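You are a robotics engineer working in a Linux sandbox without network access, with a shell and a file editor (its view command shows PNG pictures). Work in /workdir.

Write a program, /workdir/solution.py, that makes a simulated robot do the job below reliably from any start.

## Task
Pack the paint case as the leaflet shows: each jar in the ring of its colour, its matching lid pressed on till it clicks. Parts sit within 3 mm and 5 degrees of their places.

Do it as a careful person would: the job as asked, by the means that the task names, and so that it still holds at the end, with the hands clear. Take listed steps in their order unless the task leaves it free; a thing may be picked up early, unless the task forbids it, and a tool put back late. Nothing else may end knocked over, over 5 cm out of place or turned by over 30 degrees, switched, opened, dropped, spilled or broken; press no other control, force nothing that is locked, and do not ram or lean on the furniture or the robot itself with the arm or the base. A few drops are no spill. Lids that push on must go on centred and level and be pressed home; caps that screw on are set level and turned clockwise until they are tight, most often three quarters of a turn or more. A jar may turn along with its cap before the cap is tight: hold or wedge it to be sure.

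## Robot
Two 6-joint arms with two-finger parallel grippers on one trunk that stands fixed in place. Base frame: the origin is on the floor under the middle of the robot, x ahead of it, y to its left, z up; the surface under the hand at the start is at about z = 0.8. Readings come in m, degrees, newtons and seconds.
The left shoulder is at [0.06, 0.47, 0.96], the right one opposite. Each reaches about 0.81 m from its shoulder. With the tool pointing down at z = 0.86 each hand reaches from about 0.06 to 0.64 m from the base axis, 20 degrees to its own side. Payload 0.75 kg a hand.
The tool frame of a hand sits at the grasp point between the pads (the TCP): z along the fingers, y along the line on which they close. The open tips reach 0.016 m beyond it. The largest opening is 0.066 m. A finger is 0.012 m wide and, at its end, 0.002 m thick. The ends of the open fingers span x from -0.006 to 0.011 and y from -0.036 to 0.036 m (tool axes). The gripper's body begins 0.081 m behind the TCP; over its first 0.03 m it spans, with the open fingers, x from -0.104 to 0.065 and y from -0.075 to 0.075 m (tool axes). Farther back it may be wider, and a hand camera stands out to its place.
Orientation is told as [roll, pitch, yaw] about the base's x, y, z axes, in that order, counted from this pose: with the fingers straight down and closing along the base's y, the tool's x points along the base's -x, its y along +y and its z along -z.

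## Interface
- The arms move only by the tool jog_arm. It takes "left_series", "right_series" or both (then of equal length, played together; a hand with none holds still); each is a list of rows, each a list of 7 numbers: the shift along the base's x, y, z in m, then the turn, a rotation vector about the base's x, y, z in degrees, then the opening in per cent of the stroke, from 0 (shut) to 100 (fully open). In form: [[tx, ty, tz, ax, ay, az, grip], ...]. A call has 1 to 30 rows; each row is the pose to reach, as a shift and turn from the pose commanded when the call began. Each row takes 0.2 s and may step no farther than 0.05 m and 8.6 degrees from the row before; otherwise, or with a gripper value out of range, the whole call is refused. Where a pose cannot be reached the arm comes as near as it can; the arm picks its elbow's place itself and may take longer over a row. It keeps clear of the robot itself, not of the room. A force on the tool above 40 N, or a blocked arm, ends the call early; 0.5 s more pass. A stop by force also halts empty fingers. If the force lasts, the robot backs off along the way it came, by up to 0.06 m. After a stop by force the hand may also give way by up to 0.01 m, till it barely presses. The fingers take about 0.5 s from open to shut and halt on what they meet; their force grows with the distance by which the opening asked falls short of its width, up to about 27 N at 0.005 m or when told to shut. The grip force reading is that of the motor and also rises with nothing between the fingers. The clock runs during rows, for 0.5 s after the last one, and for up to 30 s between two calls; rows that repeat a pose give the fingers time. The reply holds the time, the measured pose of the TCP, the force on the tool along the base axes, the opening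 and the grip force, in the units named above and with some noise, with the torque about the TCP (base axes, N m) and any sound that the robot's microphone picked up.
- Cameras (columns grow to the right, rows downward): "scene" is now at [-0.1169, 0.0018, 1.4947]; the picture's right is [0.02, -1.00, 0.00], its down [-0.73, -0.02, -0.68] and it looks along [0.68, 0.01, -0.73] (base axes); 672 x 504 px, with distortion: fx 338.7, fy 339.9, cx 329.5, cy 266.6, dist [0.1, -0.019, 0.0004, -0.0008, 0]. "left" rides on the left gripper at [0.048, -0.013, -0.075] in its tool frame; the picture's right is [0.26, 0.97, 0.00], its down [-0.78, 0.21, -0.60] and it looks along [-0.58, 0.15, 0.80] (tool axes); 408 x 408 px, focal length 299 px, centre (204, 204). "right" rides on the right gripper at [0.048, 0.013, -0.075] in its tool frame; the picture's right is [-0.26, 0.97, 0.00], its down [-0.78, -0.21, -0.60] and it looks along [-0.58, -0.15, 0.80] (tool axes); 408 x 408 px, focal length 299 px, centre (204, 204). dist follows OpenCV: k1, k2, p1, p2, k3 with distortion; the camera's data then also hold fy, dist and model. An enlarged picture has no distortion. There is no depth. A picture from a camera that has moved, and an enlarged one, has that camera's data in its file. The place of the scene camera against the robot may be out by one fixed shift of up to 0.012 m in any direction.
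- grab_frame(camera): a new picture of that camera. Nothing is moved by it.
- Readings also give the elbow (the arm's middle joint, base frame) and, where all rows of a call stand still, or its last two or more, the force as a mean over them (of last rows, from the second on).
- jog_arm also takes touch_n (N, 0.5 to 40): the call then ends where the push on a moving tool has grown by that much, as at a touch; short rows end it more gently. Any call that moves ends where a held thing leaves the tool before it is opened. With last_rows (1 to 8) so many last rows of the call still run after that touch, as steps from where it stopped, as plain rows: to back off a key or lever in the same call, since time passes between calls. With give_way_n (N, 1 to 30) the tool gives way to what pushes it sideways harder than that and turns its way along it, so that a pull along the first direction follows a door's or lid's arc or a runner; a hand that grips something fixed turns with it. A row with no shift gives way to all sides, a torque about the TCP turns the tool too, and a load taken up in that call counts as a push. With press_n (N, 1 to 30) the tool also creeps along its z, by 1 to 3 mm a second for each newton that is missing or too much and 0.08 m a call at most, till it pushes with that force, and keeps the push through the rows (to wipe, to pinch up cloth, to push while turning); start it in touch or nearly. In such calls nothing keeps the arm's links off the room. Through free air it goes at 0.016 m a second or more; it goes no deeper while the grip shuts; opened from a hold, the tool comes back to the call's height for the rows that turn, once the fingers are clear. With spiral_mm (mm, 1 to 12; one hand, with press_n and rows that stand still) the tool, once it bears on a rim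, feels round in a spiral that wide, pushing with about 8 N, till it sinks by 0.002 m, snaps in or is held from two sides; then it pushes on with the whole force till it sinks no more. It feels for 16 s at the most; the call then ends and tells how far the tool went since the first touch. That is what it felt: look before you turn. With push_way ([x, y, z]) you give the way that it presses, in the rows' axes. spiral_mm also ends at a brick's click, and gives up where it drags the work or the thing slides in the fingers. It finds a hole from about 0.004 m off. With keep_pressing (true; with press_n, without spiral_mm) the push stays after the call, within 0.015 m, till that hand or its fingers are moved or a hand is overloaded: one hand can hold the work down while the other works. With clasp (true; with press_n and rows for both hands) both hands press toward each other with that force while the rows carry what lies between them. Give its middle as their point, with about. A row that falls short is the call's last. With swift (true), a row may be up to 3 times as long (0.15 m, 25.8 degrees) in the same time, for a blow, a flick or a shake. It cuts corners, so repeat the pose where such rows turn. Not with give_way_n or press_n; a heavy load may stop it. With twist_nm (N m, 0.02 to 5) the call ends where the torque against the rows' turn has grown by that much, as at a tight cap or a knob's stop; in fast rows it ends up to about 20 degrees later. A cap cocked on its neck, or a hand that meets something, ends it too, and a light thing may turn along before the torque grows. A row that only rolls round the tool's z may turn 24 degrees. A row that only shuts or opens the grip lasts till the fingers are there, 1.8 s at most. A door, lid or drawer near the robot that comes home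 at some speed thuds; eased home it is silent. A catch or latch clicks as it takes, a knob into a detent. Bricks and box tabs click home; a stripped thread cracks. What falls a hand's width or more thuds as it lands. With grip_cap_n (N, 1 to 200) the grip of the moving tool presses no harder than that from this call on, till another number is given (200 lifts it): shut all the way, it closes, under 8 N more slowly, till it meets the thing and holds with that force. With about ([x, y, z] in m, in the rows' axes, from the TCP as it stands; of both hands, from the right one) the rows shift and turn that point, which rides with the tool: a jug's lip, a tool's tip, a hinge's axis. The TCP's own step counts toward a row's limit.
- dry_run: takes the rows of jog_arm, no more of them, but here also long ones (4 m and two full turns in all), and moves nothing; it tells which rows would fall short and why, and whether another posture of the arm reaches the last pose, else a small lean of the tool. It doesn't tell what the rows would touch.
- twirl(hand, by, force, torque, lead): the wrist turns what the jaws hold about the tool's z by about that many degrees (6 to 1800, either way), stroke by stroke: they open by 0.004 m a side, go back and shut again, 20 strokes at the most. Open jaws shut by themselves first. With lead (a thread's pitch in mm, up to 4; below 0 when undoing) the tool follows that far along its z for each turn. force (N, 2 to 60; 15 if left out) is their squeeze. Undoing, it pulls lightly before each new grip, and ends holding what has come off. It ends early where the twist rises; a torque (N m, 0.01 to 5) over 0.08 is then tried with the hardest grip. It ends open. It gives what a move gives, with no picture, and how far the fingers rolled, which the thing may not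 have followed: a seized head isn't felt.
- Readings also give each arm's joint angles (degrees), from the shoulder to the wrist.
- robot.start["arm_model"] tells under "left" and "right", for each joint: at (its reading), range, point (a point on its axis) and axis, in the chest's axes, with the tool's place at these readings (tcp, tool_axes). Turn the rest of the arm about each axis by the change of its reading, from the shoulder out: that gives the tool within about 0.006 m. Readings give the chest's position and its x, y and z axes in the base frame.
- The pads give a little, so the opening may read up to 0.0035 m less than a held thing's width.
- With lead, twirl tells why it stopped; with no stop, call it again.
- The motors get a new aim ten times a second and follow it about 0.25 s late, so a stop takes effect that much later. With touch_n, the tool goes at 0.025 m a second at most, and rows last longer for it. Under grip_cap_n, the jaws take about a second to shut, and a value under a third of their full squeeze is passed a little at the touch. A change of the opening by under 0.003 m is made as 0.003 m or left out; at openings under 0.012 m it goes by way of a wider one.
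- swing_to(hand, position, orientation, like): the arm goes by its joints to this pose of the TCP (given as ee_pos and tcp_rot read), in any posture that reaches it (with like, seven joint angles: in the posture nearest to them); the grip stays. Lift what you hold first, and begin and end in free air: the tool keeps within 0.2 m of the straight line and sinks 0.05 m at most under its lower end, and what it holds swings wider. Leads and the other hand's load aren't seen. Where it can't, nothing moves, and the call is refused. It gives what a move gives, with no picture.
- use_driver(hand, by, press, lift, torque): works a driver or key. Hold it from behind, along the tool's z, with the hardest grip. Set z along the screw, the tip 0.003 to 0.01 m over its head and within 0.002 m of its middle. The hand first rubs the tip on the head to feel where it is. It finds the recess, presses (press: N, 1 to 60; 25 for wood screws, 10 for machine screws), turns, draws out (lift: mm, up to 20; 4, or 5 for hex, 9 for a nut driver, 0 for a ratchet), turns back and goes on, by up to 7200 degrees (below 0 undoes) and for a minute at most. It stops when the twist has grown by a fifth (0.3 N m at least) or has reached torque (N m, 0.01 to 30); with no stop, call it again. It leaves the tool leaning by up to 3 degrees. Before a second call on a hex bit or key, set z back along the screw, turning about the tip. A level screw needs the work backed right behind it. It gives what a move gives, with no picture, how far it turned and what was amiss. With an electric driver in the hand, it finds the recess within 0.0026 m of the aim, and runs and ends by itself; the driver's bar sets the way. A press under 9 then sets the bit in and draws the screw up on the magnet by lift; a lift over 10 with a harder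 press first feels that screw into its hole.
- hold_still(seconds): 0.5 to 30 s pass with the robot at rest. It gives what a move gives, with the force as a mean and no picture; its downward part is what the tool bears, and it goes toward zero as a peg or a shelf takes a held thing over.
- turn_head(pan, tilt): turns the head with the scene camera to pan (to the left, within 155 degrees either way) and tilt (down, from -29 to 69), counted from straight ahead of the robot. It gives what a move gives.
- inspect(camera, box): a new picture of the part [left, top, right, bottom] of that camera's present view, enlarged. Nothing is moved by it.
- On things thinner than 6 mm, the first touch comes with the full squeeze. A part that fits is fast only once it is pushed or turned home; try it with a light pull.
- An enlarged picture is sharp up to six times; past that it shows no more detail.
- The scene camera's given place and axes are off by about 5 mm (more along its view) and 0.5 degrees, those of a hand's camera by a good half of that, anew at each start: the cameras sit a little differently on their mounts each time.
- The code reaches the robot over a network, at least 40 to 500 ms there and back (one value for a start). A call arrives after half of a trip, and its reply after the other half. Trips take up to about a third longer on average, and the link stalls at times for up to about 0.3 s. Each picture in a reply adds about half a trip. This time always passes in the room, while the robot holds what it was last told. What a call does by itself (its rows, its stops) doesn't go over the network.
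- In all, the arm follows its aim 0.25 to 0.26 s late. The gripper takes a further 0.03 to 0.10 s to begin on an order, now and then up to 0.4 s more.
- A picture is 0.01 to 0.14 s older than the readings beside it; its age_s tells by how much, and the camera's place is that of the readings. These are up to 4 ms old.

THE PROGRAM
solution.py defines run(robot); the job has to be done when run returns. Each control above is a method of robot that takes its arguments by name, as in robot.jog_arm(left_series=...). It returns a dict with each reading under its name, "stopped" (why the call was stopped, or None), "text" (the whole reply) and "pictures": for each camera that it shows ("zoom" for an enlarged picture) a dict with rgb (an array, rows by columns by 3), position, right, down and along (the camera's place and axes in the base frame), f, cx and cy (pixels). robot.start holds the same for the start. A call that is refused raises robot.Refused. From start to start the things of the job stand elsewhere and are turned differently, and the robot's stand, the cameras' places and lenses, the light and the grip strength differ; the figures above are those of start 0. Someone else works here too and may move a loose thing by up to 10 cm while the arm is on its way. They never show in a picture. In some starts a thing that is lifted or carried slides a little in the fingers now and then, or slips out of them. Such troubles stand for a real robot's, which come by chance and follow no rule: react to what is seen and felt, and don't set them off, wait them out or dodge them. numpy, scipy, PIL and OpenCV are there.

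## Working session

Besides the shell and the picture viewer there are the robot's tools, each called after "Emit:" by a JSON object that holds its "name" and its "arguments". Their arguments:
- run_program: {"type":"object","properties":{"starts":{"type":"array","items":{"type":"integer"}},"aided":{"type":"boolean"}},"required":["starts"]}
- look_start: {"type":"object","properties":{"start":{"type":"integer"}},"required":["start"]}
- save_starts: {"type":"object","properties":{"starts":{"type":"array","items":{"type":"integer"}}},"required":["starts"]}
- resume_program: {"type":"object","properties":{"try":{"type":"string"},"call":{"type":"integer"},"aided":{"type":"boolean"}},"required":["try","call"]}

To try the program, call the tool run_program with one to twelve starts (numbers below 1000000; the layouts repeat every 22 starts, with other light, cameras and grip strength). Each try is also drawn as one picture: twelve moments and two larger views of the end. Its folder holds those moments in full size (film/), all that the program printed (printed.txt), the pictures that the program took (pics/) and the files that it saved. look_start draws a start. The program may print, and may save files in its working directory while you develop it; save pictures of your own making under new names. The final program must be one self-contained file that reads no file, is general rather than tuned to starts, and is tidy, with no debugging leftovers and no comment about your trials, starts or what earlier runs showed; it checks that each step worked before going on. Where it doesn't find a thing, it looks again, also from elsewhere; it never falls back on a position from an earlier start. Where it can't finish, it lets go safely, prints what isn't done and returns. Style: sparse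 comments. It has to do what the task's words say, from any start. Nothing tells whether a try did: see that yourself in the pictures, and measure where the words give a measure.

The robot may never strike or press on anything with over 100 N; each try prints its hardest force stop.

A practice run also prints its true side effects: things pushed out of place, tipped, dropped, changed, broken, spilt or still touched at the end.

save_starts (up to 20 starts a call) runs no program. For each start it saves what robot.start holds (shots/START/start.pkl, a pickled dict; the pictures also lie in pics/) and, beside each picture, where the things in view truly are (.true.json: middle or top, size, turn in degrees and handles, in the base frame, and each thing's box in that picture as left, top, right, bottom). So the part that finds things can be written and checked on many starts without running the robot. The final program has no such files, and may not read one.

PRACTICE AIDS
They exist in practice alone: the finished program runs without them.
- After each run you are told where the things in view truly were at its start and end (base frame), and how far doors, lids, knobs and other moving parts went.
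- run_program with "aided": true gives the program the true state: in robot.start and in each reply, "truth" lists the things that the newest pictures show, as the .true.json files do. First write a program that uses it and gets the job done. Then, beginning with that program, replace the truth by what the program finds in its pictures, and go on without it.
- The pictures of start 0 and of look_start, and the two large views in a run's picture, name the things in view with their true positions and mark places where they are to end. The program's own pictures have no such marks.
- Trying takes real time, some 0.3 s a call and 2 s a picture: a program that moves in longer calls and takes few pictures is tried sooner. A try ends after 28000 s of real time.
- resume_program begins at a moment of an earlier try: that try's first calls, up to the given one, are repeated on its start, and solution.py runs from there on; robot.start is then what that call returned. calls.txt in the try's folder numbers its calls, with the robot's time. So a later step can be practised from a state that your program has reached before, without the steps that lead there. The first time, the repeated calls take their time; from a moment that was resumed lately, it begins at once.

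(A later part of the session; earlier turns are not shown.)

```bash
cd /workdir && cat src/d_vision.py src/b_shapes.py
```

```text
# ---------------------------------------------------------------- pictures

def camera_pose(shot):
    U, _, V = np.linalg.svd(np.array([shot['right'], shot['down'], shot['along']], float).T)
    return pose(U @ V, shot['position'])


def sample(image, uv):
    uv = (uv - .5).astype(np.float32)
    flat = uv.reshape(-1, 1, 2) if uv.ndim == 2 else uv
    out = cv2.remap(image, flat, None, cv2.INTER_LINEAR, borderMode=cv2.BORDER_REPLICATE)
    return out[:, 0] if uv.ndim == 2 else out


class Picture:
    """An undistorted picture; arm is the arm that carries its camera, if any."""

    def __init__(self, shot, arm=None):
        self.f, self.centre, self.arm = shot['f'], np.array([shot['cx'], shot['cy']]), arm
        self.rgb = cv2.GaussianBlur((shot['rgb'] / 255).astype(np.float32), (0, 0), .8)
        self.size = np.array(self.rgb.shape[1::-1])
        self.hsv = cv2.cvtColor(self.rgb, cv2.COLOR_RGB2HSV)
        light = np.sqrt(self.rgb + .03)
        self.dx = cv2.Sobel(light, cv2.CV_32F, 1, 0, scale=1 / 8)
        self.dy = cv2.Sobel(light, cv2.CV_32F, 0, 1, scale=1 / 8)

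    def project(self, X):
        return X[..., :2] / np.maximum(X[..., 2:], 1e-3) * self.f + self.centre

    def ray(self, uv):
        d = (np.asarray(uv) - self.centre) / self.f
        return unit(np.concatenate([d, np.ones(d.shape[:-1] + (1,))], -1))

    def holds(self, uv, margin=3):
        return ((uv > margin) & (uv < self.size - margin)).all(-1)

    def colour(self, uv):
        ij = np.clip(uv.astype(int), 0, self.size - 1)
        return self.hsv[ij[..., 1], ij[..., 0]]

    def ridges(self):
        """At half size, how much the picture shows an edge across each of eight directions."""
        maps = []
        for a in np.arange(8) * np.pi / 8:
            c, s = float(np.cos(a)), float(np.sin(a))
            g, askew = ((self.dx * c + self.dy * s) ** 2).sum(2), ((self.dy * c - self.dx * s) ** 2).sum(2)
            m = cv2.dilate(g / (g + .018 ** 2) * (askew < .2 * g), np.ones((3, 3), np.uint8))[::2, ::2]
            maps.append(cv2.GaussianBlur(m, (0, 0), 1.2) - cv2.GaussianBlur(m, (0, 0), 8))
        return maps

    def blend(self, uv):
        return cv2.cvtColor(sample(self.rgb, uv), cv2.COLOR_RGB2HSV)


def stitch(shots):
    """Joins enlarged pictures of one camera at one scale and one exposure."""
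    f = float(np.median([s['f'] for s in shots]))
    boxes = np.array([np.r_[-s['cx'], -s['cy'], s['rgb'].shape[1] - s['cx'], s['rgb'].shape[0] - s['cy']]
                      * f / s['f'] for s in shots])
    corner = boxes[:, :2].min(0)
    size = tuple(int(v) for v in boxes[:, 2:].max(0) - corner)
    whole, filled = np.zeros(size[::-1] + (3,), np.float32), np.zeros(size[::-1], bool)
    for i in np.argsort(np.linalg.norm((boxes[:, :2] + boxes[:, 2:]) / 2 - corner - np.array(size) / 2, axis=1)):
        s, k = shots[i], f / shots[i]['f']
        M = np.c_[np.eye(2) * k, (.5 - np.array([s['cx'], s['cy']])) * k - corner - .5]
        tile = cv2.warpAffine(s['rgb'].astype(np.float32), M, size)
        area = cv2.warpAffine(np.ones(s['rgb'].shape[:2], np.float32), M, size) > .999
        shared = area & filled
        if shared.sum() > 200:
            tile *= whole[shared].mean() / tile[shared].mean()
        whole[area & ~filled] = tile[area & ~filled]
        filled |= area
    return {'rgb': whole, 'f': f, 'cx': -corner[0], 'cy': -corner[1]}


class Sight:
    """A shape as one picture should show it. Poses are in the camera's frame."""

    def __init__(self, pic, shape, up, screens=()):
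        self.pic, self.shape, self.up, self.screens = pic, shape, up, screens

    def seen(self, T, P):
        X = carry(T, P)
        ok = (X[:, 2] > .02) & self.pic.holds(self.pic.project(X))
        ok[ok] = ~self.shape.hides(P[ok], inv(T)[:3, 3], .4 * MM)
        for shape, S, slack in self.screens:
            back = inv(S)
            ok[ok] = ~shape.hides(carry(back, X[ok]), back[:3, 3], slack)
        return ok

    def outline(self, T, most=500):
        """The edge samples in view, their pixels, and their outward normals in the picture."""
        E = self.shape.edges(inv(T)[:3, 3])
        E = E[self.seen(T, E[:, :3])]
        uv = self.pic.project(carry(T, E[:, :3]))
        along, inward = (self.pic.project(carry(T, E[:, :3] + E[:, k:k + 3] * 1e-4)) - uv for k in (3, 6))
        normal = unit(along[:, ::-1] * [1, -1])
        normal *= np.where((normal * inward).sum(1) > 0, -1, 1)[:, None]
        scale = np.linalg.norm(along, axis=1) * self.shape.pitch / 1e-4
        E[:, 11] *= np.minimum(scale / 2.5, 1)
        keep = slice(None) if len(E) <= most else np.linspace(0, len(E) - 1, most).astype(int)
        return E[keep], uv[keep], normal[keep]

    def skin(self, T, most=600):
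        S = self.shape.patches
        facing = (S[:, 3:6] * unit(inv(T)[:3, 3] - S[:, :3])).sum(1)
        keep = np.flatnonzero(facing > .15)[:most]
        S, facing = S[keep], facing[keep]
        ok = self.seen(T, S[:, :3])
        return self.pic.project(carry(T, S[ok, :3])), S[ok, 6].astype(int), S[ok, 7] * facing[ok]

    def jacobian(self, T, P, normal):
        X = carry(T, P)
        row = np.c_[normal, -(normal * X[:, :2]).sum(1) / X[:, 2]] * self.pic.f / X[:, 2:] @ T[:3, :3]
        return np.c_[row, np.cross(P, row)]

    def candidates(self, T, E, uv, normal, reach):
        """The likeliest edges along each normal: their offsets in pixels and their merit."""
        pic = self.pic
        t = np.arange(-np.ceil(reach) - 1, np.ceil(reach) + 1.1, .5)
        across, along = normal[:, None], normal[:, None, ::-1] * [1, -1]
        pts = uv[:, None] + across * t[:, None]
        dx, dy = (sum(sample(g, pts + along * k) for k in (-1.2, 0, 1.2)) / 3 for g in (pic.dx, pic.dy))
        slope = dx * across[..., :1] + dy * across[..., 1:]
        g = np.linalg.norm(slope, axis=2)
        askew = np.linalg.norm(dx * along[..., :1] + dy * along[..., 1:], axis=2)
        inside, outside = E[:, 9:10].astype(int), E[:, 10:11].astype(int)
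        within, beyond = pic.blend(pts - across * 1.8), pic.blend(pts + across * 1.8)
        fits = np.maximum(likeness(within, inside), likeness(pic.blend(pts - across * 3.5), inside) * .8)
        merit = g ** 2 / (g ** 2 + .012 ** 2) * ramp(askew / (g + 1e-6), .9, .35) * (.3 + .7 * fits)
        merit *= np.where(outside == OUTSIDE, 1 - .3 * likeness(beyond, inside), .3 + .7 * likeness(beyond, outside))
        # Of two faces of one paint, the one that looks upward is the brighter.
        step = (E[:, 12:15] @ T[:3, :3].T @ self.up)[:, None]
        merit *= np.where((inside == outside) & (abs(step) > .4) & (slope.sum(2) * step > 0), .15, 1)
        merit *= .5 + .5 * g / (cv2.dilate(g.astype(np.float32), np.ones((1, 13), np.uint8)) + 1e-6)
        a, b, c = g[:, :-2], g[:, 1:-1], g[:, 2:]
        merit = (merit * pic.holds(pts, 2))[:, 1:-1] * ((b > a) & (b >= c))
        where = t[1:-1] + .25 * (a - c) / np.minimum(a - 2 * b + c, -1e-9)
        best = np.argsort(-merit, axis=1)[:, :2 + int(reach / 4)]
        merit = np.take_along_axis(merit, best, 1)
        return np.take_along_axis(where, best, 1) * (merit > 0), merit

    def doubt(self, T, cov):
        """How many pixels the shape may lie from where it is expected."""
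        P = np.repeat(self.shape.cloud[::40], 2, 0)
        P = P[self.pic.holds(self.pic.project(carry(T, P)), -60) & (carry(T, P)[:, 2] > .02)]
        J = self.jacobian(T, P, np.tile(np.eye(2), (len(P) // 2, 1)))
        return np.sqrt(np.percentile(np.einsum('ni,ij,nj->n', J, cov, J), 80)) if len(P) else 0.0

    def hunt(self, T0, cov):
        """A rough twist of T0 that lays the shape on its colours."""
        rng, pic, S = np.random.default_rng(0), self.pic, self.shape.patches
        S = S[(S[:, 3:6] * unit(inv(T0)[:3, 3] - S[:, :3])).sum(1) > .2][:300]
        paints, index = np.unique(S[:, 6].astype(int), return_inverse=True)
        maps = [likeness(pic.hsv[::2, ::2], paint) for paint in paints]
        maps = [m - np.sqrt(m.mean()) * .5 for m in maps]
        root, doubt = np.linalg.cholesky(cov).T, self.doubt(T0, cov)
        steps = rng.standard_normal((3000, 6)) @ root * 1.3
        for scale in (.4, .25, .15, .08, .04, 0):
            blurred = np.array([cv2.GaussianBlur(m, (0, 0), .7 + doubt * scale / 3) for m in maps])
            uv = pic.project(carry(T0, S[:, :3] + steps[:, None, :3] + np.cross(steps[:, None, 3:], S[:, :3])))
            ij = np.clip(uv.astype(int), 0, pic.size - 1) // 2
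            score = (blurred[index, ij[..., 1], ij[..., 0]] * pic.holds(uv)) @ S[:, 7] / S[:, 7].sum()
            score -= .001 * ((steps @ np.linalg.inv(root)) ** 2).sum(1)
            best = steps[np.argsort(-score)[:20]]
            steps = np.repeat(best, 40, 0) + rng.standard_normal((800, 6)) @ root * scale
        return best[0]

    def fit(self, T0, cov, start=None, widest=22):
        """The twist of T0 that best lays the shape on the picture, its information, and the share confirmed."""
        prior = np.linalg.inv(cov)
        d = np.zeros(6) if start is None else start
        for stage in range(4):
            T = T0 @ twist(d)
            E, uv, normal = self.outline(T, 500 if stage else 260)
            if len(E) < 15:
                return d, np.zeros((6, 6)), 0.0
            J, weight = self.jacobian(T, E[:, :3], normal), E[:, 11]
            doubt = np.sqrt(np.percentile(np.einsum('ni,ij,nj->n', J, cov, J), 80))
            reach = np.clip(2.7 * doubt + 1, 3, widest) if stage == 0 else (4, 2.5, 2)[stage - 1]
            where, merit = self.candidates(T, E, uv, normal, reach)
            trust = min(1, 24 / weight.sum())
            steps = np.zeros((1, 6))

            def votes(sigma):
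                return merit * np.exp(-.5 * ((where - (steps @ J.T)[..., None]) / sigma) ** 2)

            def worth(sigma):
                return (np.log(votes(sigma).sum(2) + .08) @ weight * trust
                        - .5 * np.einsum('ki,ij,kj->k', d + steps, prior, d + steps))

            sigmas = (1.2, .8, .6) if stage == 1 else (.7, .5, .5)
            if stage == 0:
                rng = np.random.default_rng(0)
                steps = rng.standard_normal((int(60 + 25 * reach), 6)) @ np.linalg.cholesky(cov).T
                steps *= np.linspace(0, 1.4, len(steps))[:, None] ** .5
                wide = max(1.2, reach / 5)
                steps = steps[np.argsort(-worth(wide))[:14]]
                sigmas = np.geomspace(wide, 1, 7)
            for sigma in sigmas:
                v = votes(sigma)
                v /= v.sum(2, keepdims=True) + .08
                w = weight * trust / sigma ** 2
                info = np.einsum('kn,ni,nj->kij', v.sum(2) * w, J, J, optimize=True)
                steps = np.linalg.solve(info + prior, (((v * where).sum(2) * w) @ J - d @ prior)[..., None])[..., 0]
            best = int(np.argmax(worth(sigmas[-1])))
            d = untwist(twist(d) @ twist(steps[best]))
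        blur = np.hypot(.25, .12 * MM * self.pic.f / np.linalg.norm(T[:3, 3]))
        share = np.minimum(votes(.9)[0].sum(1) / .5, 1) @ weight / weight.sum()
        return d, info[0] * (.5 / blur) ** 2 * .6, float(share)

    def locate(self, T, cov, far=12):
        """Like fit; if the shape may be more than far pixels off, it is also sought by its colours."""
        doubt = self.doubt(T, cov)
        fits = [self.fit(T, cov)] + ([self.fit(T, cov, self.hunt(T, cov))] if doubt > far else [])
        if doubt > 3:
            fits = [self.fit(T, cov, d, widest=4) for d, _, _ in fits]
        return max(fits, key=lambda f: f[2] * self.painted(T @ twist(f[0])) ** .5)

    def spilt(self, T):
        """The share of the outline beyond which the shape's colour goes on."""
        E, uv, normal = self.outline(T)
        outer = (E[:, 10] == OUTSIDE) & (E[:, 9] != PAINT['any'])
        return likeness(self.pic.colour(uv + 6 * normal), E[:, 9].astype(int)) @ outer / (outer.sum() + 1e-9)

    def painted(self, T):
        """The share of the skin in view that has its colour."""
        uv, paint, weight = self.skin(T)
        return float(likeness(self.pic.colour(uv), paint) @ weight / (weight.sum() + 1e-9))


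# ---------------------------------------------------------------- colours and shapes

# hue (middle and half width, degrees), saturation and value ranges
PAINTS = {
    'red': (2, 11, .45, 1.2, .14, 1.2), 'yellow': (43, 9, .68, 1.2, .22, 1.2),
    'green': (132, 28, .32, 1.2, .10, 1.2), 'blue': (229, 18, .36, 1.2, .12, 1.2),
    'white': (0, 200, -1, .20, .45, 1.2), 'black': (0, 200, -1, .48, -1, .32),
    'neck': (0, 200, -1, .22, .26, 1.2), 'grey': (0, 200, -1, .24, .16, .80),
    'teal': (145, 45, .14, .62, .12, 1.2), 'pink': (14, 14, .12, .48, .18, 1.2),
    'amber': (21, 7, .70, 1.2, .15, 1.2), 'walnut': (17, 13, .16, .76, .07, .40),
    'birch': (38, 6, .30, .62, .22, 1.2), 'beech': (28, 7, .46, .88, .13, 1.2),
    'china': (0, 200, -1, .30, .22, 1.2), 'pine': (160, 40, .15, .70, .04, .30),
    'wood': (34, 13, .22, .70, .30, 1.2), 'any': (0, 200, -1, 2, -1, 2),
}
PAINT = {name: i for i, name in enumerate(PAINTS)}
PAINT_TABLE = np.array(list(PAINTS.values()), np.float32)
OUTSIDE = -1


def likeness(hsv, paint):
    """How well colours fit a paint, from 0 to 1."""
    hue, width, s0, s1, v0, v1 = np.moveaxis(PAINT_TABLE[paint], -1, 0)
    h, s, v = np.moveaxis(hsv, -1, 0)
    off = np.abs((h - hue + 180) % 360 - 180)
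    return (ramp(off, width + 5, width - 1) * ramp(s, s0 - .10, s0 + .02) * ramp(s, s1 + .10, s1 - .02)
            * ramp(v, v0 - .08, v0 + .02) * ramp(v, v1 + .10, v1 - .02))


class Shape:
    """A rigid shape, held as samples of its edges and its skin and as solids that hide things."""

    def __init__(self, pitch=2 * MM):
        self.pitch = pitch
        self.creases, self.patches, self.cones, self.blocks, self.hulls, self.turned = [], [], [], [], [], []

    def add_edge(self, P, along, n1, n2, d1, d2, paint1, paint2, weight):
        cols = [np.broadcast_to(v, P.shape) for v in (P, along, n1, n2, d1, d2)]
        self.creases.append(np.hstack(cols + [np.tile([PAINT[paint1], PAINT[paint2], weight], (len(P), 1))]))

    def add_skin(self, P, normal, paint, weight=1):
        self.patches.append(np.hstack([P, np.broadcast_to(normal, P.shape),
                                       np.tile([PAINT[paint], weight], (len(P), 1))]))

    def steps(self, length, pitch=None):
        n = max(1, int(round(length / (pitch or self.pitch))))
        return ((np.arange(n) + .5) / n)[:, None]

    def line(self, a, b, n1, n2, paint1, paint2=None, weight=1, convex=True):
        a, b, n1, n2 = (np.array(v, float) for v in (a, b, n1, n2))
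        a, b, side = a * MM, b * MM, -1 if convex else 1
        self.add_edge(a + (b - a) * self.steps(np.linalg.norm(b - a)), unit(b - a), n1, n2,
                      side * unit(n2 - n1 * (n1 @ n2)), side * unit(n1 - n2 * (n1 @ n2)),
                      paint1, paint2 or paint1, weight)
        return self

    def block(self, lo, hi, paint=None, edges=False, bevel=0.0):
        lo, hi, E = np.array(lo, float), np.array(hi, float), np.eye(3)
        self.blocks.append((lo * MM + bevel * MM, hi * MM - bevel * MM))
        for i, side in itertools.product(range(3), (0, 1)) if paint else ():
            j, k = (i + 1) % 3, (i + 2) % 3
            n, base = E[i] * (2 * side - 1), lo + E[i] * (hi - lo) * side
            U, V = np.meshgrid(*(self.steps((hi - lo)[m] * MM, 2.5 * self.pitch) for m in (j, k)))
            self.add_skin((base + (np.outer(U, E[j]) + np.outer(V, E[k])) * (hi - lo)) * MM, n, paint)
            for other in (0, 1) if edges else ():
                n2 = E[j] * (2 * other - 1)
                a = base + E[j] * (hi - lo) * other - (n + n2) * bevel
                self.line(a + E[k] * 3 * bevel, a + E[k] * (hi - lo - 3 * bevel), n, n2, paint)
        return self

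    def lathe(self, profile, at=(0, 0), solid=True):
        """Profile rows: radius, height, paint and weight of the face that follows, weight of the crease."""
        at = np.r_[at, 0] * MM
        pts = np.array([row[:2] for row in profile], float) * MM
        ways = unit(np.diff(pts, axis=0))
        for i, (r, z) in enumerate(pts[:-1]):
            paint, trust, crease = profile[i][2:]
            if r > 0 and i > 0:
                a = 2 * np.pi * self.steps(2 * np.pi * r)
                out = np.hstack([np.cos(a), np.sin(a), 0 * a])
                (r1, z1), (r2, z2) = ways[i - 1], ways[i]
                self.add_edge(at + out * r + UP * z, np.cross(UP, out), out * z1 - UP * r1, out * z2 - UP * r2,
                              -out * r1 - UP * z1, out * r2 + UP * z2, profile[i - 1][2], paint, crease)
            length = np.linalg.norm(pts[i + 1] - pts[i])
            rings = pts[i] + (pts[i + 1] - pts[i]) * self.steps(length, 2 * self.pitch)
            for radius, height in rings if paint != 'any' else ():
                a = 2 * np.pi * self.steps(2 * np.pi * radius, 2 * self.pitch)
                out = np.hstack([np.cos(a), np.sin(a), 0 * a])
                self.add_skin(at + out * radius + UP * height, out * ways[i, 1] - UP * ways[i, 0], paint,
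                              trust * length / len(rings) / (2 * self.pitch))
            if ways[i, 1] > .15 and solid:
                for radius, height in pts[i] + (pts[i + 1] - pts[i]) * self.steps(length):
                    self.cones.append([radius, height, ways[i, 1], -ways[i, 0], PAINT[paint], trust])
        if solid:
            rising = np.r_[True, np.diff(np.maximum.accumulate(pts[:, 1])) > 0]
            rising = rising | np.r_[rising[1:], False]
            self.turned = pts[rising][1:] + np.outer(np.arange(rising.sum() - 1), [0, 1e-7])
        return self

    def hull(self, corners):
        self.hulls.append(ConvexHull(np.array(corners) * MM).equations)
        return self

    def done(self):
        self.creases = np.vstack(self.creases)
        self.patches = np.random.default_rng(0).permutation(np.vstack(self.patches + [np.zeros((0, 8))]))
        self.cones = np.array(self.cones).reshape(-1, 6)
        self.cloud = np.vstack([self.creases[:, :3], self.patches[:, :3]])
        self.lo, self.hi = self.cloud.min(0), self.cloud.max(0)
        self.middle, self.radius = (self.lo + self.hi) / 2, np.linalg.norm(self.hi - self.lo) / 2
        self.round = len(self.turned) > 0
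        self.paints = np.unique(self.patches[:, 6]).astype(int)
        return self

    def edges(self, eye):
        """Rows of point, tangent, way inward, paint inside, paint outside, weight, step of the normal."""
        P, along, n1, n2, d1, d2 = np.split(self.creases[:, :18], 6, axis=1)
        p1, p2, weight = self.creases[:, 18:].T
        sight = unit(eye - P)
        c1, c2 = (n1 * sight).sum(1), (n2 * sight).sum(1)
        both = (c1 > 0) & (c2 > 0)
        first = np.where(both, c1 > c2, c1 > 0)[:, None]
        rows = np.column_stack([
            P, along, np.where(first, d1, d2), np.where(first[:, 0], p1, p2),
            np.where(both, np.where(first[:, 0], p2, p1), OUTSIDE), np.where(both, weight, 1),
            np.where(first, n1 - n2, n2 - n1) * both[:, None]])
        rows = rows[((c1 > 0) | (c2 > 0)) & (rows[:, 11] > 0)]
        r, z, nr, nz, paint, trust = self.cones.T
        cosine = (r - nz * (eye[2] - z) / nr) / (np.hypot(eye[0], eye[1]) + 1e-9)
        for side in (1, -1):
            a = heading(eye) + side * np.arccos(np.clip(cosine, -1, 1))
            out = np.c_[np.cos(a), np.sin(a), 0 * a]
            rim = np.column_stack([out * r[:, None] + np.outer(z, UP), np.outer(nr, UP) - out * nz[:, None],
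                                   -out * nr[:, None] - np.outer(nz, UP), paint, 0 * a + OUTSIDE, trust, 0 * out])
            rows = np.vstack([rows, rim[abs(cosine) < .98]])
        return rows

    def hides(self, X, eye, slack):
        """Whether the lines from the points X to the eye pass through the shape, grown by -slack."""
        ray = eye - X
        ray = np.where(abs(ray) < 1e-9, 1e-9, ray)

        def span(lo, hi):
            a, b = (lo + slack - X) / ray, (hi - slack - X) / ray
            return np.maximum(np.minimum(a, b).max(1), 0), np.minimum(np.maximum(a, b).min(1), 1)

        hidden = np.zeros(len(X), bool)
        for lo, hi in self.blocks:
            hidden |= np.less(*span(lo, hi))
        for planes in self.hulls:
            rate = ray @ planes[:, :3].T
            t = -(X @ planes[:, :3].T + planes[:, 3] + slack) / np.where(abs(rate) < 1e-12, 1e-12, rate)
            hidden |= np.where(rate < 0, t, 0).max(1).clip(0) < np.where(rate >= 0, t, 1).min(1)
        if self.round:
            t0, t1 = span(self.lo, self.hi)
            near = np.flatnonzero(t0 < t1)
            t = t0[near, None] + (t1 - t0)[near, None] * np.linspace(0, 1, 24) ** 1.5
            Y = X[near, None] + ray[near, None] * t[..., None]
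            limit = np.interp(Y[..., 2], self.turned[:, 1], self.turned[:, 0])
            hidden[near] |= (np.hypot(Y[..., 0], Y[..., 1]) < limit - slack).any(1)
        return hidden
```

```bash
cd /workdir && cat src/a_geom.py src/c_models.py
```

```text
"""Packs the paint case: two dividers, four tools, six jars and their lids."""
import functools
import itertools

import cv2
import numpy as np
from scipy.spatial import ConvexHull

MM = 1e-3
DEG = np.pi / 180
TABLE = 0.8
BOARD = 8 * MM
UP = np.array([0.0, 0.0, 1.0])


class Trouble(Exception):
    """A step did not work; the hands are in a state from which it can be tried again."""


# ---------------------------------------------------------------- poses

def unit(v):
    return v / (np.linalg.norm(v, axis=-1, keepdims=True) + 1e-12)


def rot(v):
    return cv2.Rodrigues(np.asarray(v, float))[0]


def rotvec(R):
    v = np.array([R[2, 1] - R[1, 2], R[0, 2] - R[2, 0], R[1, 0] - R[0, 1]]) / 2
    sine, cosine = np.linalg.norm(v), (np.trace(R) - 1) / 2
    if sine < 1e-6:
        return v if cosine > 0 else cv2.Rodrigues(np.ascontiguousarray(R))[0].ravel()
    return v * np.arctan2(sine, cosine) / sine


def rx(a):
    return rot([a, 0, 0])


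def ry(a):
    return rot([0, a, 0])


def rz(a):
    return rot([0, 0, a])


def pose(R=None, p=(0, 0, 0)):
    T = np.eye(4)
    if R is not None:
        T[:3, :3] = R
    T[:3, 3] = p
    return T


def inv(T):
    return pose(T[:3, :3].T, -T[:3, :3].T @ T[:3, 3])


def carry(T, X):
    return X @ T[:3, :3].T + T[:3, 3]


def twist(d):
    return pose(rot(d[3:]), d[:3])


def untwist(T):
    return np.r_[T[:3, 3], rotvec(T[:3, :3])]


def adjoint(T):
    A = np.zeros((6, 6))
    A[:3, :3] = A[3:, 3:] = T[:3, :3]
    A[:3, 3:] = np.cross(np.eye(3), T[:3, 3]) @ T[:3, :3]
    return A


def shifted(T, d):
    T = T.copy()
    T[..., :3, 3] += d
    return T


def raised(T, dz):
    return shifted(T, UP * dz)


def between(A, B, s):
    turn = rotvec(B[:3, :3] @ A[:3, :3].T)
    return pose(rot(turn * s) @ A[:3, :3], A[:3, 3] + (B[:3, 3] - A[:3, 3]) * s)


def gap(A, B):
    return np.linalg.norm(A[:3, 3] - B[:3, 3]), np.linalg.norm(rotvec(A[:3, :3].T @ B[:3, :3]))


def aligning(a, b):
    """The smallest rotation that takes direction a to direction b."""
    axis = np.cross(a, b)
    return rot(unit(axis) * np.arctan2(np.linalg.norm(axis), a @ b))


def tilt(T):
    return np.arccos(np.clip(T[2, 2], -1, 1))


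def heading(v):
    return np.arctan2(v[1], v[0])


def wrap(a):
    return (a + np.pi) % (2 * np.pi) - np.pi


def spread(shift, turn):
    return np.diag(np.r_[np.broadcast_to(shift, 3), np.broadcast_to(turn, 3)] ** 2)


def ramp(x, lo, hi):
    return np.clip((x - lo) / (hi - lo), 0, 1)


# The case's frame: x along it toward the compartments, y away from its label; in mm.
RIM, FLOOR, INSERT, GROOVE = 35, 9, 24.5, 3.6
RINGS = {'white': (-120, 32), 'yellow': (-62, 32), 'red': (-4, 32),
         'green': (-120, -32), 'blue': (-62, -32), 'black': (-4, -32)}
BAYS = {'muller': (62, 35), 'bottle': (124, 35), 'cup': (62, -35), 'soap': (124, -35)}
CROSSING = 93


def case_shape():
    s = Shape(2.5 * MM)
    X, Y, Z = np.eye(3)
    for colour, at in RINGS.items():
        s.lathe([(27, INSERT, 'grey', 1, 0), (25, INSERT, colour, 1, 1), (19.2, INSERT, 'any', 0, 0),
                 (18.6, INSERT)], at, solid=False)
    s.block((-160, -75, 0), (160, 75, FLOOR)).block((-152, -67, 0), (26, 67, INSERT))
    s.block((-160, -75, 0), (-152, 75, RIM)).block((26, -67, 0), (30, 67, RIM)).block((156, -75, 0), (160, 75, RIM))
    for v in (-1, 1):
        s.block((-160, min(71 * v, 75 * v), 0), (160, max(71 * v, 75 * v), RIM))
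        s.line((-160, 75 * v, RIM), (160, 75 * v, RIM), Z, Y * v, 'beech')
        s.line((160 * v, -75, RIM), (160 * v, 75, RIM), Z, X * v, 'beech')
        s.line((-152, 67 * v, INSERT), (26, 67 * v, INSERT), Z, -Y * v, 'grey', 'beech', .5, convex=False)
        s.line((-150, 67 * v, RIM), (24, 67 * v, RIM), Z, -Y * v, 'beech')
        s.line((-63 + 89 * v, -65, RIM), (-63 + 89 * v, 65, RIM), Z, -X * v, 'beech')
        for w in (-1, 1):
            s.line((160 * w, 75 * v, 2), (160 * w, 75 * v, RIM), X * w, Y * v, 'beech', weight=.3)
            u0, u1, far = CROSSING + GROOVE * w, CROSSING + 59 * w, 160 if w > 0 else -160
            s.block((min(u0, far), min(67 * v, 71 * v), 0), (max(u0, far), max(67 * v, 71 * v), RIM))
            s.line((u0, 67 * v, RIM), (u1, 67 * v, RIM), Z, -Y * v, 'beech')
            s.line((u0, 67 * v, FLOOR), (u1, 67 * v, FLOOR), Z, -Y * v, 'beech', weight=.5, convex=False)
            s.line((u0, 67 * v, RIM), (u0, 71 * v, RIM), Z, -X * w, 'beech')
            s.line((u0, 67 * v, FLOOR + 2), (u0, 67 * v, RIM), -Y * v, -X * w, 'beech', weight=.5)
            v0, v1, u2 = GROOVE * v, 67 * v, CROSSING + 63 * w
            s.block((min(u1, u2), min(v0, v1), 0), (max(u1, u2), max(v0, v1), RIM))
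            s.line((u1, v0, RIM), (u1, v1, RIM), Z, -X * w, 'beech')
            s.line((u1, v0, FLOOR), (u1, v1, FLOOR), Z, -X * w, 'beech', weight=.5, convex=False)
            s.line((u1, v0, RIM), (u2, v0, RIM), Z, -Y * v, 'beech')
            s.line((u1, v0, FLOOR + 2), (u1, v0, RIM), -X * w, -Y * v, 'beech', weight=.5)
    return s.done()


def divider_shape(length, paint, notch_up):
    s = Shape()
    X, Y, Z = np.eye(3)
    h, notch, face = length / 2, 3.9, 1 if notch_up else -1
    mouth, back = 20 + 20 * face, 20 - 20 * face
    s.block((-notch, -3, min(20, back)), (notch, 3, max(20, back)), paint)
    for u in (-1, 1):
        s.block((min(u * notch, u * h), -3, 0), (max(u * notch, u * h), 3, 40), paint)
        s.line((-h, 3 * u, back), (h, 3 * u, back), -Z * face, Y * u, paint)
        s.line((-notch, 3 * u, 20), (notch, 3 * u, 20), Z * face, Y * u, paint)
        s.line((u * h, -3, back), (u * h, 3, back), -Z * face, X * u, paint)
        s.line((u * h, -3, mouth), (u * h, 3, mouth), Z * face, X * u, paint)
        s.line((u * notch, -3, mouth), (u * notch, 3, mouth), Z * face, -X * u, paint)
        for v in (-1, 1):
            s.line((u * notch, 3 * v, mouth), (u * h, 3 * v, mouth), Z * face, Y * v, paint)
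            s.line((u * h, 3 * v, 0), (u * h, 3 * v, 40), X * u, Y * v, paint, weight=.4)
            s.line((u * notch, 3 * v, 20), (u * notch, 3 * v, mouth), -X * u, Y * v, paint, weight=.4)
    return s.done()


def jar_shape(c):
    return Shape().lathe([(0, 0, c, 1, 0), (17, 0, c, .3, 0), (17.9, 1, c, .4, 0), (17.9, 36, c, 1, 0),
                          (16.1, 37.9, 'neck', 1, 1), (16.1, 45.5, 'neck', 1, 0), (15.6, 46, 'neck', 1, 0),
                          (13.7, 46, c, 1, .3 if c == 'white' else 1), (0, 46)]).done()


def lid_shape(c):
    return Shape().lathe([(0, 0, c, 1, 0), (18.9, 0, c, .6, .5), (18.9, 12.4, c, 1, .4), (18.3, 13, c, 1, 0),
                          (0, 13)]).done()


def muller_shape():
    return Shape().lathe([(r, z, 'teal', 1, 0) for r, z in (
        (0, 0), (22.5, 0), (22.5, 10.2), (11, 25.7), (10.9, 49.5), (14.2, 56.5), (14.2, 64.8), (8.4, 72),
        (0, 72))]).done()


def bottle_shape():
    body = [(0, 0, .5), (20, 0, .3), (21.4, 2, .4), (21.2, 50, 1), (19.9, 54, 1), (15.6, 60, 1), (9, 66, 1)]
    return Shape().lathe([(r, z, 'amber', trust, 0) for r, z, trust in body] + [
        (9, 70, 'black', 1, 0), (10.8, 70, 'black', 1, 1), (10.8, 85.2, 'black', 1, 0), (9.8, 86.2, 'black', 1, 0),
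        (0, 86.2)]).done()


def cup_shape():
    return Shape().lathe([(0, 0, 'china', 1, 0), (20.5, 0, 'china', .6, 0), (21.5, 1.5, 'china', .7, 0),
                          (23, 55, 'white', 1, 1), (20, 55, 'any', 1, 1), (19.9, 50)]).done()


def soap_shape():
    return Shape().block((-20.9, -20.9, 0), (20.9, 20.9, 57.5), 'pink', edges=True, bevel=.6).done()


def mill_shape():
    return Shape(4 * MM).lathe([(0, 0, 'pine', 1, 0), (64, 0, 'pine', 1, 0), (64, 12, 'pine', 1, 0),
                                (40, 12.1, 'any', 0, 0), (40, 36, 'any', 0, 0), (57.5, 45, 'white', 1, 0),
                                (33, 45.1, 'any', 0, 0), (32, 80, 'any', 0, 0), (28, 80.1, 'any', 0, 0),
                                (28, 112, 'amber', .5, 0), (16, 112.1, 'any', 0, 0), (16, 170, 'any', 0, 0),
                                (0, 170)]).done()


def rack_shape():
    s = Shape(5 * MM)
    for k in range(6):
        s.block((-119, -97 + 34.5 * k, 90), (119, -75.5 + 34.5 * k, 100), 'birch', edges=True)
    for u in (-112, 98):
        s.block((u, -97, 0), (u + 14, 97, 90), 'birch', edges=True)
    return s.done()


# A finger in the tool's frame, y counted from its pad: rows of z, least and most x, least and most y.
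FINGER = np.array([(16, -1.2, 8.6, 0, 1.7), (-35, -19.5, 19.5, 4, 23.5)])
KNUCKLE = np.array([(-37, -18, 20, 5, 24), (-45, -20, 26, 6, 28), (-56, -21, 27, 6, 29), (-80, -21, 20, 6, 29)])
HAND = [((-32, -75, -104), (34, 75, -79)), ((34, -26, -98), (66, 26, -70)), ((-112, -24, -140), (-55, 24, -86)),
        ((-55, -26, -215), (34, 26, -104))]
PINCH, FINGERTIP = np.array([3.7, 0, 11]) * MM, np.array([3.7, 0, 16]) * MM


def corners(rows, side, width):
    return np.array([(x, side * (width / MM / 2 + y), z) for z, *rest in rows for x in rest[:2] for y in rest[2:]])


def finger_shape(width):
    s = Shape()
    for side in (-1, 1):
        s.hull(corners(FINGER, side, width)).hull(corners(KNUCKLE, side, width))
        b, d, a, c, B, D, A, C = corners([FINGER[0], (-35, -19.1, 19.2, 4.8, 22.8)], side, width)
        inward, near, far = np.array([0, -side, 0]), unit(np.cross(A - a, C - a)), unit(np.cross(B - b, D - b))
        near, far, out = near * np.sign(near[0]), -far * np.sign(far[0]), unit(np.cross(C - c, D - c))
        s.line(c, C, near, out * np.sign(out[1]) * side, 'black').line(b, B, far, inward, 'black')
        s.line(a, b, UP, inward, 'black').line(a, c, UP, near, 'black')
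    return s.done()


def solid(boxes):
    s = Shape(6 * MM)
    for lo, hi in boxes:
        s.block(lo, hi, 'black', edges=True)
    return s.done()


HAND_SHAPE = solid(HAND)
LINK_SHAPE = solid([((-35, -35, -20), (35, 35, 320))])


def hand_points(width):
    """Points on the outside of the gripper, the fingertips' first."""
    rows = [FINGER[0] + (FINGER[1] - FINGER[0]) * s for s in (0, .1, .22, .36, .52, .74, 1)] + list(KNUCKLE[1:3])
    rings = [corners([row], side, width) for row in rows for side in (-1, 1)]
    rings += [(ring + ring[[1, 3, 0, 2]]) / 2 for ring in rings[4:]]
    faces = [np.array(list(itertools.product(*(np.linspace(a, b, int((b - a) / 18) + 2) for a, b in zip(lo, hi)))))
             for lo, hi in HAND]
    faces = [f[(f[:, 2] == hi[2]) | ((f[:, 0] == lo[0]) | (f[:, 0] == hi[0])) & (abs(f[:, 1]) == hi[1])]
             for f, (lo, hi) in zip(faces, HAND)]
    return np.vstack(rings + faces) * MM
```

```bash
cd /workdir && ls runs | tail -5 && cut -c1-170 runs/018_start8/printed.txt | head -90; cat dev/rp.sh dev/replay.py dev/ed.py
```

```text
015_start8
016_start8
017_start8
018_start8
018_start9
[22] fetch pale divider right cost 0.1 lean 0 pinch [-25.   0.  28.] tilt 0 stops 1 t=90 clock=70
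   [24] right bottle share 0.34 paint 0.02 d [-0.49  0.63  0.93] [ 0.07 -0.07 -0.04] mah 0.5 LOST [32.05 33.65 35.36  0.44  0.49  0.53  0.21  0.29  0.47]
   [26] right bottle share 0.35 paint 0.00 d [0.06 0.68 0.53] [-0.01  0.   -0.14] mah 1.0 LOST [34.67 35.17 36.15  0.43  0.48  0.5   0.24  0.35  0.51]
  [29] grasp pale divider [-1.24 -0.85 -0.15  0.05  0.07 -0.3 ] lean 0 z 0.8074
  [32] deliver pale divider cost 0.0 stop 0 w 4.8 
  [39] ready pale divider [ 0.72  1.02 31.07 -0.16  0.14 -0.13] lean 1
  [40] peck pale divider 26 ok [ 0.85 -0.17 21.17  0.07 -0.07  0.11]
  [42] ends pale divider [-4.93 -4.52] [ 0.6   0.04 21.28  0.04  0.19  0.21]
  [45] sunk pale divider [0.57 0.46 0.12 0.59 0.06 0.19] true@45 [ 1. -0. -0.] tilt 0
  [48] placed pale divider [ 0.56 -0.21 -0.13 -0.06 -0.07 -0.06] true@48 [ 1.  0. -0.] tilt 0
[48] fetch dark divider right cost 0.1 lean 0 pinch [-33.   0.  28.] tilt 1 stops 1 t=124 clock=104
  [55] grasp dark divider [ 0.32 -0.69 -0.66 -0.17 -0.25  0.13] lean 0 z 0.8079
  [58] deliver dark divider cost 0.0 stop 0 w 4.8 
  [65] ready dark divider [ 0.15  0.52 42.08 -0.12  0.01 -0.23] lean 0
  [66] peck dark divider 40 ok [ 1.02  0.8  36.57  0.1   0.01 -0.08]
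  [68] peck dark divider 26 ok [-0.01 -0.28 23.2  -0.17  0.18 -0.15]
  [70] ends dark divider [-2.48 -2.61] [ 0.02 -0.33 23.46 -0.07  0.07 -0.05]
  [71] peck dark divider 20 ok [ 0.34  0.03 17.89 -0.06  0.26 -0.29]
  [73] ends dark divider [-2.07 -2.27] [ 0.36 -0.25 17.83 -0.1   0.13 -0.21]
  [76] sunk dark divider [ 0.67 -0.11 -1.67 -0.06  0.61 -0.23] true@76 [-0. -1.  1.] tilt 1
  [79] placed dark divider [ 0.43 -0.01 -1.27 -0.25 -0.4   0.05] true@79 [-0. -0.  0.] tilt 0
[79] fetch muller right cost 0.1 lean 8 pinch [ 0.  0. 58.] tilt 0 stops 1 t=165 clock=142
  [86] grasp muller [-1.26  1.64  0.14  0.25  0.17 -0.05] lean 8 z 0.8094
  [89] deliver muller cost 0.0 stop 0 w 27.1 
  [96] ready muller [-0.8   0.55 47.25  0.04  0.27  0.  ] lean 8
  [98] peck muller 40 ok [-0.54 -1.42 36.59 -0.07  0.26  0.  ]
  [102] sunk muller [-1.21  0.41  1.36 -0.03  0.39  0.  ] true@102 [-0.99  0.    1.  ] tilt 2
  [105] placed muller [0.02 0.79 1.33 0.63 0.27 0.  ] true@105 [ 0.01 -0.   -0.  ] tilt 0
[105] fetch bottle right cost 0.0 lean 0 pinch [ 0.  0. 76.] tilt 0 stops 1 t=197 clock=177
  [112] grasp bottle [ 0.64 -0.66 -0.2  -0.29  0.11 -0.11] lean 0 z 0.8068
  [115] deliver bottle cost 0.0 stop 0 w 20.9 
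  [122] ready bottle [ 0.49  0.84 41.11  0.01 -0.06  0.  ] lean 1
  [123] peck bottle 40 ok [-0.32 -1.34 35.43 -0.12  0.09  0.  ]
  [127] sunk bottle [-1.09 -0.57  1.04 -0.    0.15  0.  ] true@127 [ 0.01 -0.   -0.1 ] tilt 0
  [130] placed bottle [-0.06 -0.94  1.82  0.34 -0.29  0.  ] true@130 [ 0.01 -1.   -0.1 ] tilt 0
[130] fetch cup right cost 0.0 lean 0 pinch [ 0.  0. 48.] tilt 0 stops 1 t=229 clock=209
  [137] grasp cup [-0.21 -0.12 -0.75  0.02 -0.18 -0.09] lean 0 z 0.8085
  [140] deliver cup cost 0.0 stop 0 w 44.6 
  [147] ready cup [-0.97 -0.87 42.75 -0.31  0.07  0.  ] lean 1
  [148] peck cup 40 ok [ 1.42  0.19 36.27  0.15 -0.18  0.  ]
  [152] sunk cup [-0.11  0.63  1.17 -0.04  0.09  0.  ] true@152 [ 0.  -0.   0.5] tilt 0
  [155] placed cup [ 0.38  0.26  1.03  0.07 -0.08  0.  ] true@155 [ 0.  -0.   0.5] tilt 0
[155] fetch soap right cost 0.0 lean 0 pinch [ 0.  0. 48.] tilt 2 stops 1 t=263 clock=244
  [162] grasp soap [-0.92  0.85  0.38  0.02  0.05 -0.18] lean 0 z 0.8094
  [165] deliver soap cost 0.0 stop 0 w 41.4 
  [172] ready soap [-0.74  1.13 42.78  0.17 -0.06 -0.07] lean 1
  [173] peck soap 40 ok [-0.02 -0.22 36.51 -0.01  0.02 -0.02]
  [177] sunk soap [-0.18  0.05  0.93  0.29 -0.02  0.46] true@177 [ 0.   -0.    0.25] tilt 1
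  [180] placed soap [0.48 0.62 1.81 1.31 0.22 0.17] true@180 [ 0.   -0.    0.25] tilt 0
[180] fetch red jar left cost 0.1 lean 8 pinch [ 0.  0. 27.] tilt 0 stops 1 t=296 clock=280
  [188] grasp red jar [ 1.63 -0.03  0.84 -0.21 -0.25  0.37] lean 8 z 0.8083
  [191] deliver red jar cost 0.1 stop 0 w 34.7 
  [198] ready red jar [-0.58 -0.43 15.53 -0.03  0.04  0.  ] lean 8
  [199] peck red jar 16 STUCK [-0.01 -0.43 14.92 -0.04 -0.09  0.  ]
  [202] ready red jar [ 0.24 -1.12 17.92  0.09  0.03  0.  ] lean 8
  [203] peck red jar 16 ok [ 0.37 -0.5  13.22  0.13 -0.19  0.  ]
  [205] sunk red jar [-0.33 -0.56  0.34  0.05 -0.26  0.  ] true@205 [ 0.  0. -0.] tilt 0
  [208] placed red jar [-0.52 -1.1   0.74 -0.7   0.06  0.  ] true@208 [ 0.  0. -0.] tilt 0
[208] fetch black jar left cost 0.0 lean 0 pinch [ 0.  0. 27.] tilt 1 stops 1 t=340 clock=325
  [215] grasp black jar [ 0.58  0.16 -0.1   0.08  0.17 -0.19] lean 0 z 0.8081
  [218] deliver black jar cost 0.0 stop 0 w 34.5 
  [225] ready black jar [ 0.92  1.19 19.63  0.26 -0.02  0.  ] lean 0
  [226] peck black jar 16 ok [-0.64 -1.2  11.85 -0.19 -0.03  0.  ]
  [228] sunk black jar [-1.04 -0.57 -0.02 -0.15 -0.11  0.  ] true@228 [-1. -0. -0.] tilt 0
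  [231] placed black jar [-1.2  -1.26  0.35 -0.94  0.11  0.  ] true@231 [-1. -0.  0.] tilt 0
[231] fetch blue jar left cost 0.0 lean 0 pinch [ 0.  0. 27.] tilt 0 stops 1 t=374 clock=360
  [238] grasp blue jar [-0.05  0.71  0.45  0.07 -0.33  0.05] lean 0 z 0.8080
  [241] deliver blue jar cost 0.0 stop 0 w 34.7 
  [248] ready blue jar [-0.37  0.81 18.74 -0.12  0.05  0.  ] lean 0
  [249] peck blue jar 16 ok [-0.65 -0.13 11.94 -0.18  0.13  0.  ]
  [251] sunk blue jar [-0.53 -0.29  0.45 -0.12  0.06  0.  ] true@251 [-1. -0. -0.] tilt 0
  [254] placed blue jar [-0.96 -0.53  0.39 -0.65  0.2   0.  ] true@254 [-1. -0. -0.] tilt 0
[254] fetch white jar left cost 0.0 lean 0 pinch [ 0.  0. 27.] tilt 1 stops 1 t=411 clock=394
   [258] left black lid share 0.00 paint 0.28 d [0. 0. 0.] [0. 0. 0.] mah 0.0 LOST [35.74 36.68 37.03  0.34  0.34  0.35  0.37  0.38  0.4 ]
  [261] grasp white jar [-0.61  0.14 -1.35  0.46  0.26 -0.05] lean 1 z 0.8070
  [264] deliver white jar cost 0.0 stop 0 w 34.7 
  [271] ready white jar [-0.78 -0.31 18.26  0.04  0.03  0.  ] lean 1
  [272] peck white jar 16 ok [ 0.14 -0.71 12.47  0.05  0.16  0.  ]
  [274] sunk white jar [-0.26 -0.73 -0.21  0.03  0.15  0.  ] true@274 [-0. -1. -0.] tilt 0
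  [277] placed white jar [-0.3  -0.69 -0.54  0.08  0.44  0.  ] true@277 [-0. -1. -0.] tilt 0
[277] fetch yellow jar left cost 0.0 lean 0 pinch [ 0.  0. 27.] tilt 0 stops 1 t=447 clock=427
  [284] grasp yellow jar [0.48 1.02 0.01 0.12 0.04 0.28] lean 0 z 0.8075
  [287] deliver yellow jar cost 0.0 stop 0 w 34.7 
  [294] ready yellow jar [ 0.69 -1.36 17.21 -0.02 -0.16  0.  ] lean 0
  [295] peck yellow jar 16 STUCK [-0.82  1.07 14.53  0.33 -0.12  0.  ]
  [298] ready yellow jar [ 0.38 -0.3  18.42  0.04  0.05  0.  ] lean 0
  [299] peck yellow jar 16 ok [ 0.18 -0.29 10.13 -0.1   0.19  0.  ]
  [301] sunk yellow jar [-0.27  0.66  0.42 -0.16 -0.37  0.  ] true@301 [-1.  1. -0.] tilt 1
  [304] placed yellow jar [-0.79  0.26  0.17 -0.34  0.15  0.  ] true@304 [-0.  1. -0.] tilt 0
[304] fetch green jar left cost 0.0 lean 0 pinch [ 0.  0. 27.] tilt 0 stops 1 t=487 clock=464
#!/bin/bash
# rp.sh RUN [verb]: replay a run with its own program, saving overlays
cd /workdir/dev; (cat /workdir/runs/$1/solution.py; echo "VERB[0]=${2:-1}; SAVE[0]=1") > /tmp/rp_sol.py; python3 replay.py $1 /tmp/rp_sol.py
import sys,pickle,os
class Replay:
    class Refused(Exception): pass
    def __init__(s,run): s.L=pickle.load(open(f'/workdir/runs/{run}/log.pkl','rb')); s.start=s.L[0][2]; s.i=0
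    def __getattr__(s,name):
        def f(**k):
            s.i+=1
            if s.i>=len(s.L) or s.L[s.i][0]!=name: print('DIVERGED at',s.i,name); raise SystemExit
            return s.L[s.i][2]
        return f
def module(path):
    g={'__name__':'sol'}; exec(compile(open(path).read(),path,'exec'),g); g['dump']=lambda:None; return g
if __name__=='__main__':
    os.makedirs('/tmp/rp',exist_ok=True); os.chdir('/tmp/rp'); os.system('rm -f ov_*')
    g=module(sys.argv[2] if len(sys.argv)>2 else f'/workdir/runs/{sys.argv[1]}/solution.py'); g['run'](Replay(sys.argv[1]))
def sub(path,a,b):
    path=path if '/' in path else __import__('glob').glob(f'/workdir/src/{path}_*.py')[0]
    s=open(path).read(); assert s.count(a)>=1,(path,a); open(path,'w').write(s.replace(a,b))
def cut(path,a,b,new=''):
    "replace from a up to (not including) b"
    path=path if '/' in path else __import__('glob').glob(f'/workdir/src/{path}_*.py')[0]
    s=open(path).read(); i=s.index(a); j=s.index(b,i+1) if b else len(s); open(path,'w').write(s[:i]+new+s[j:])
```

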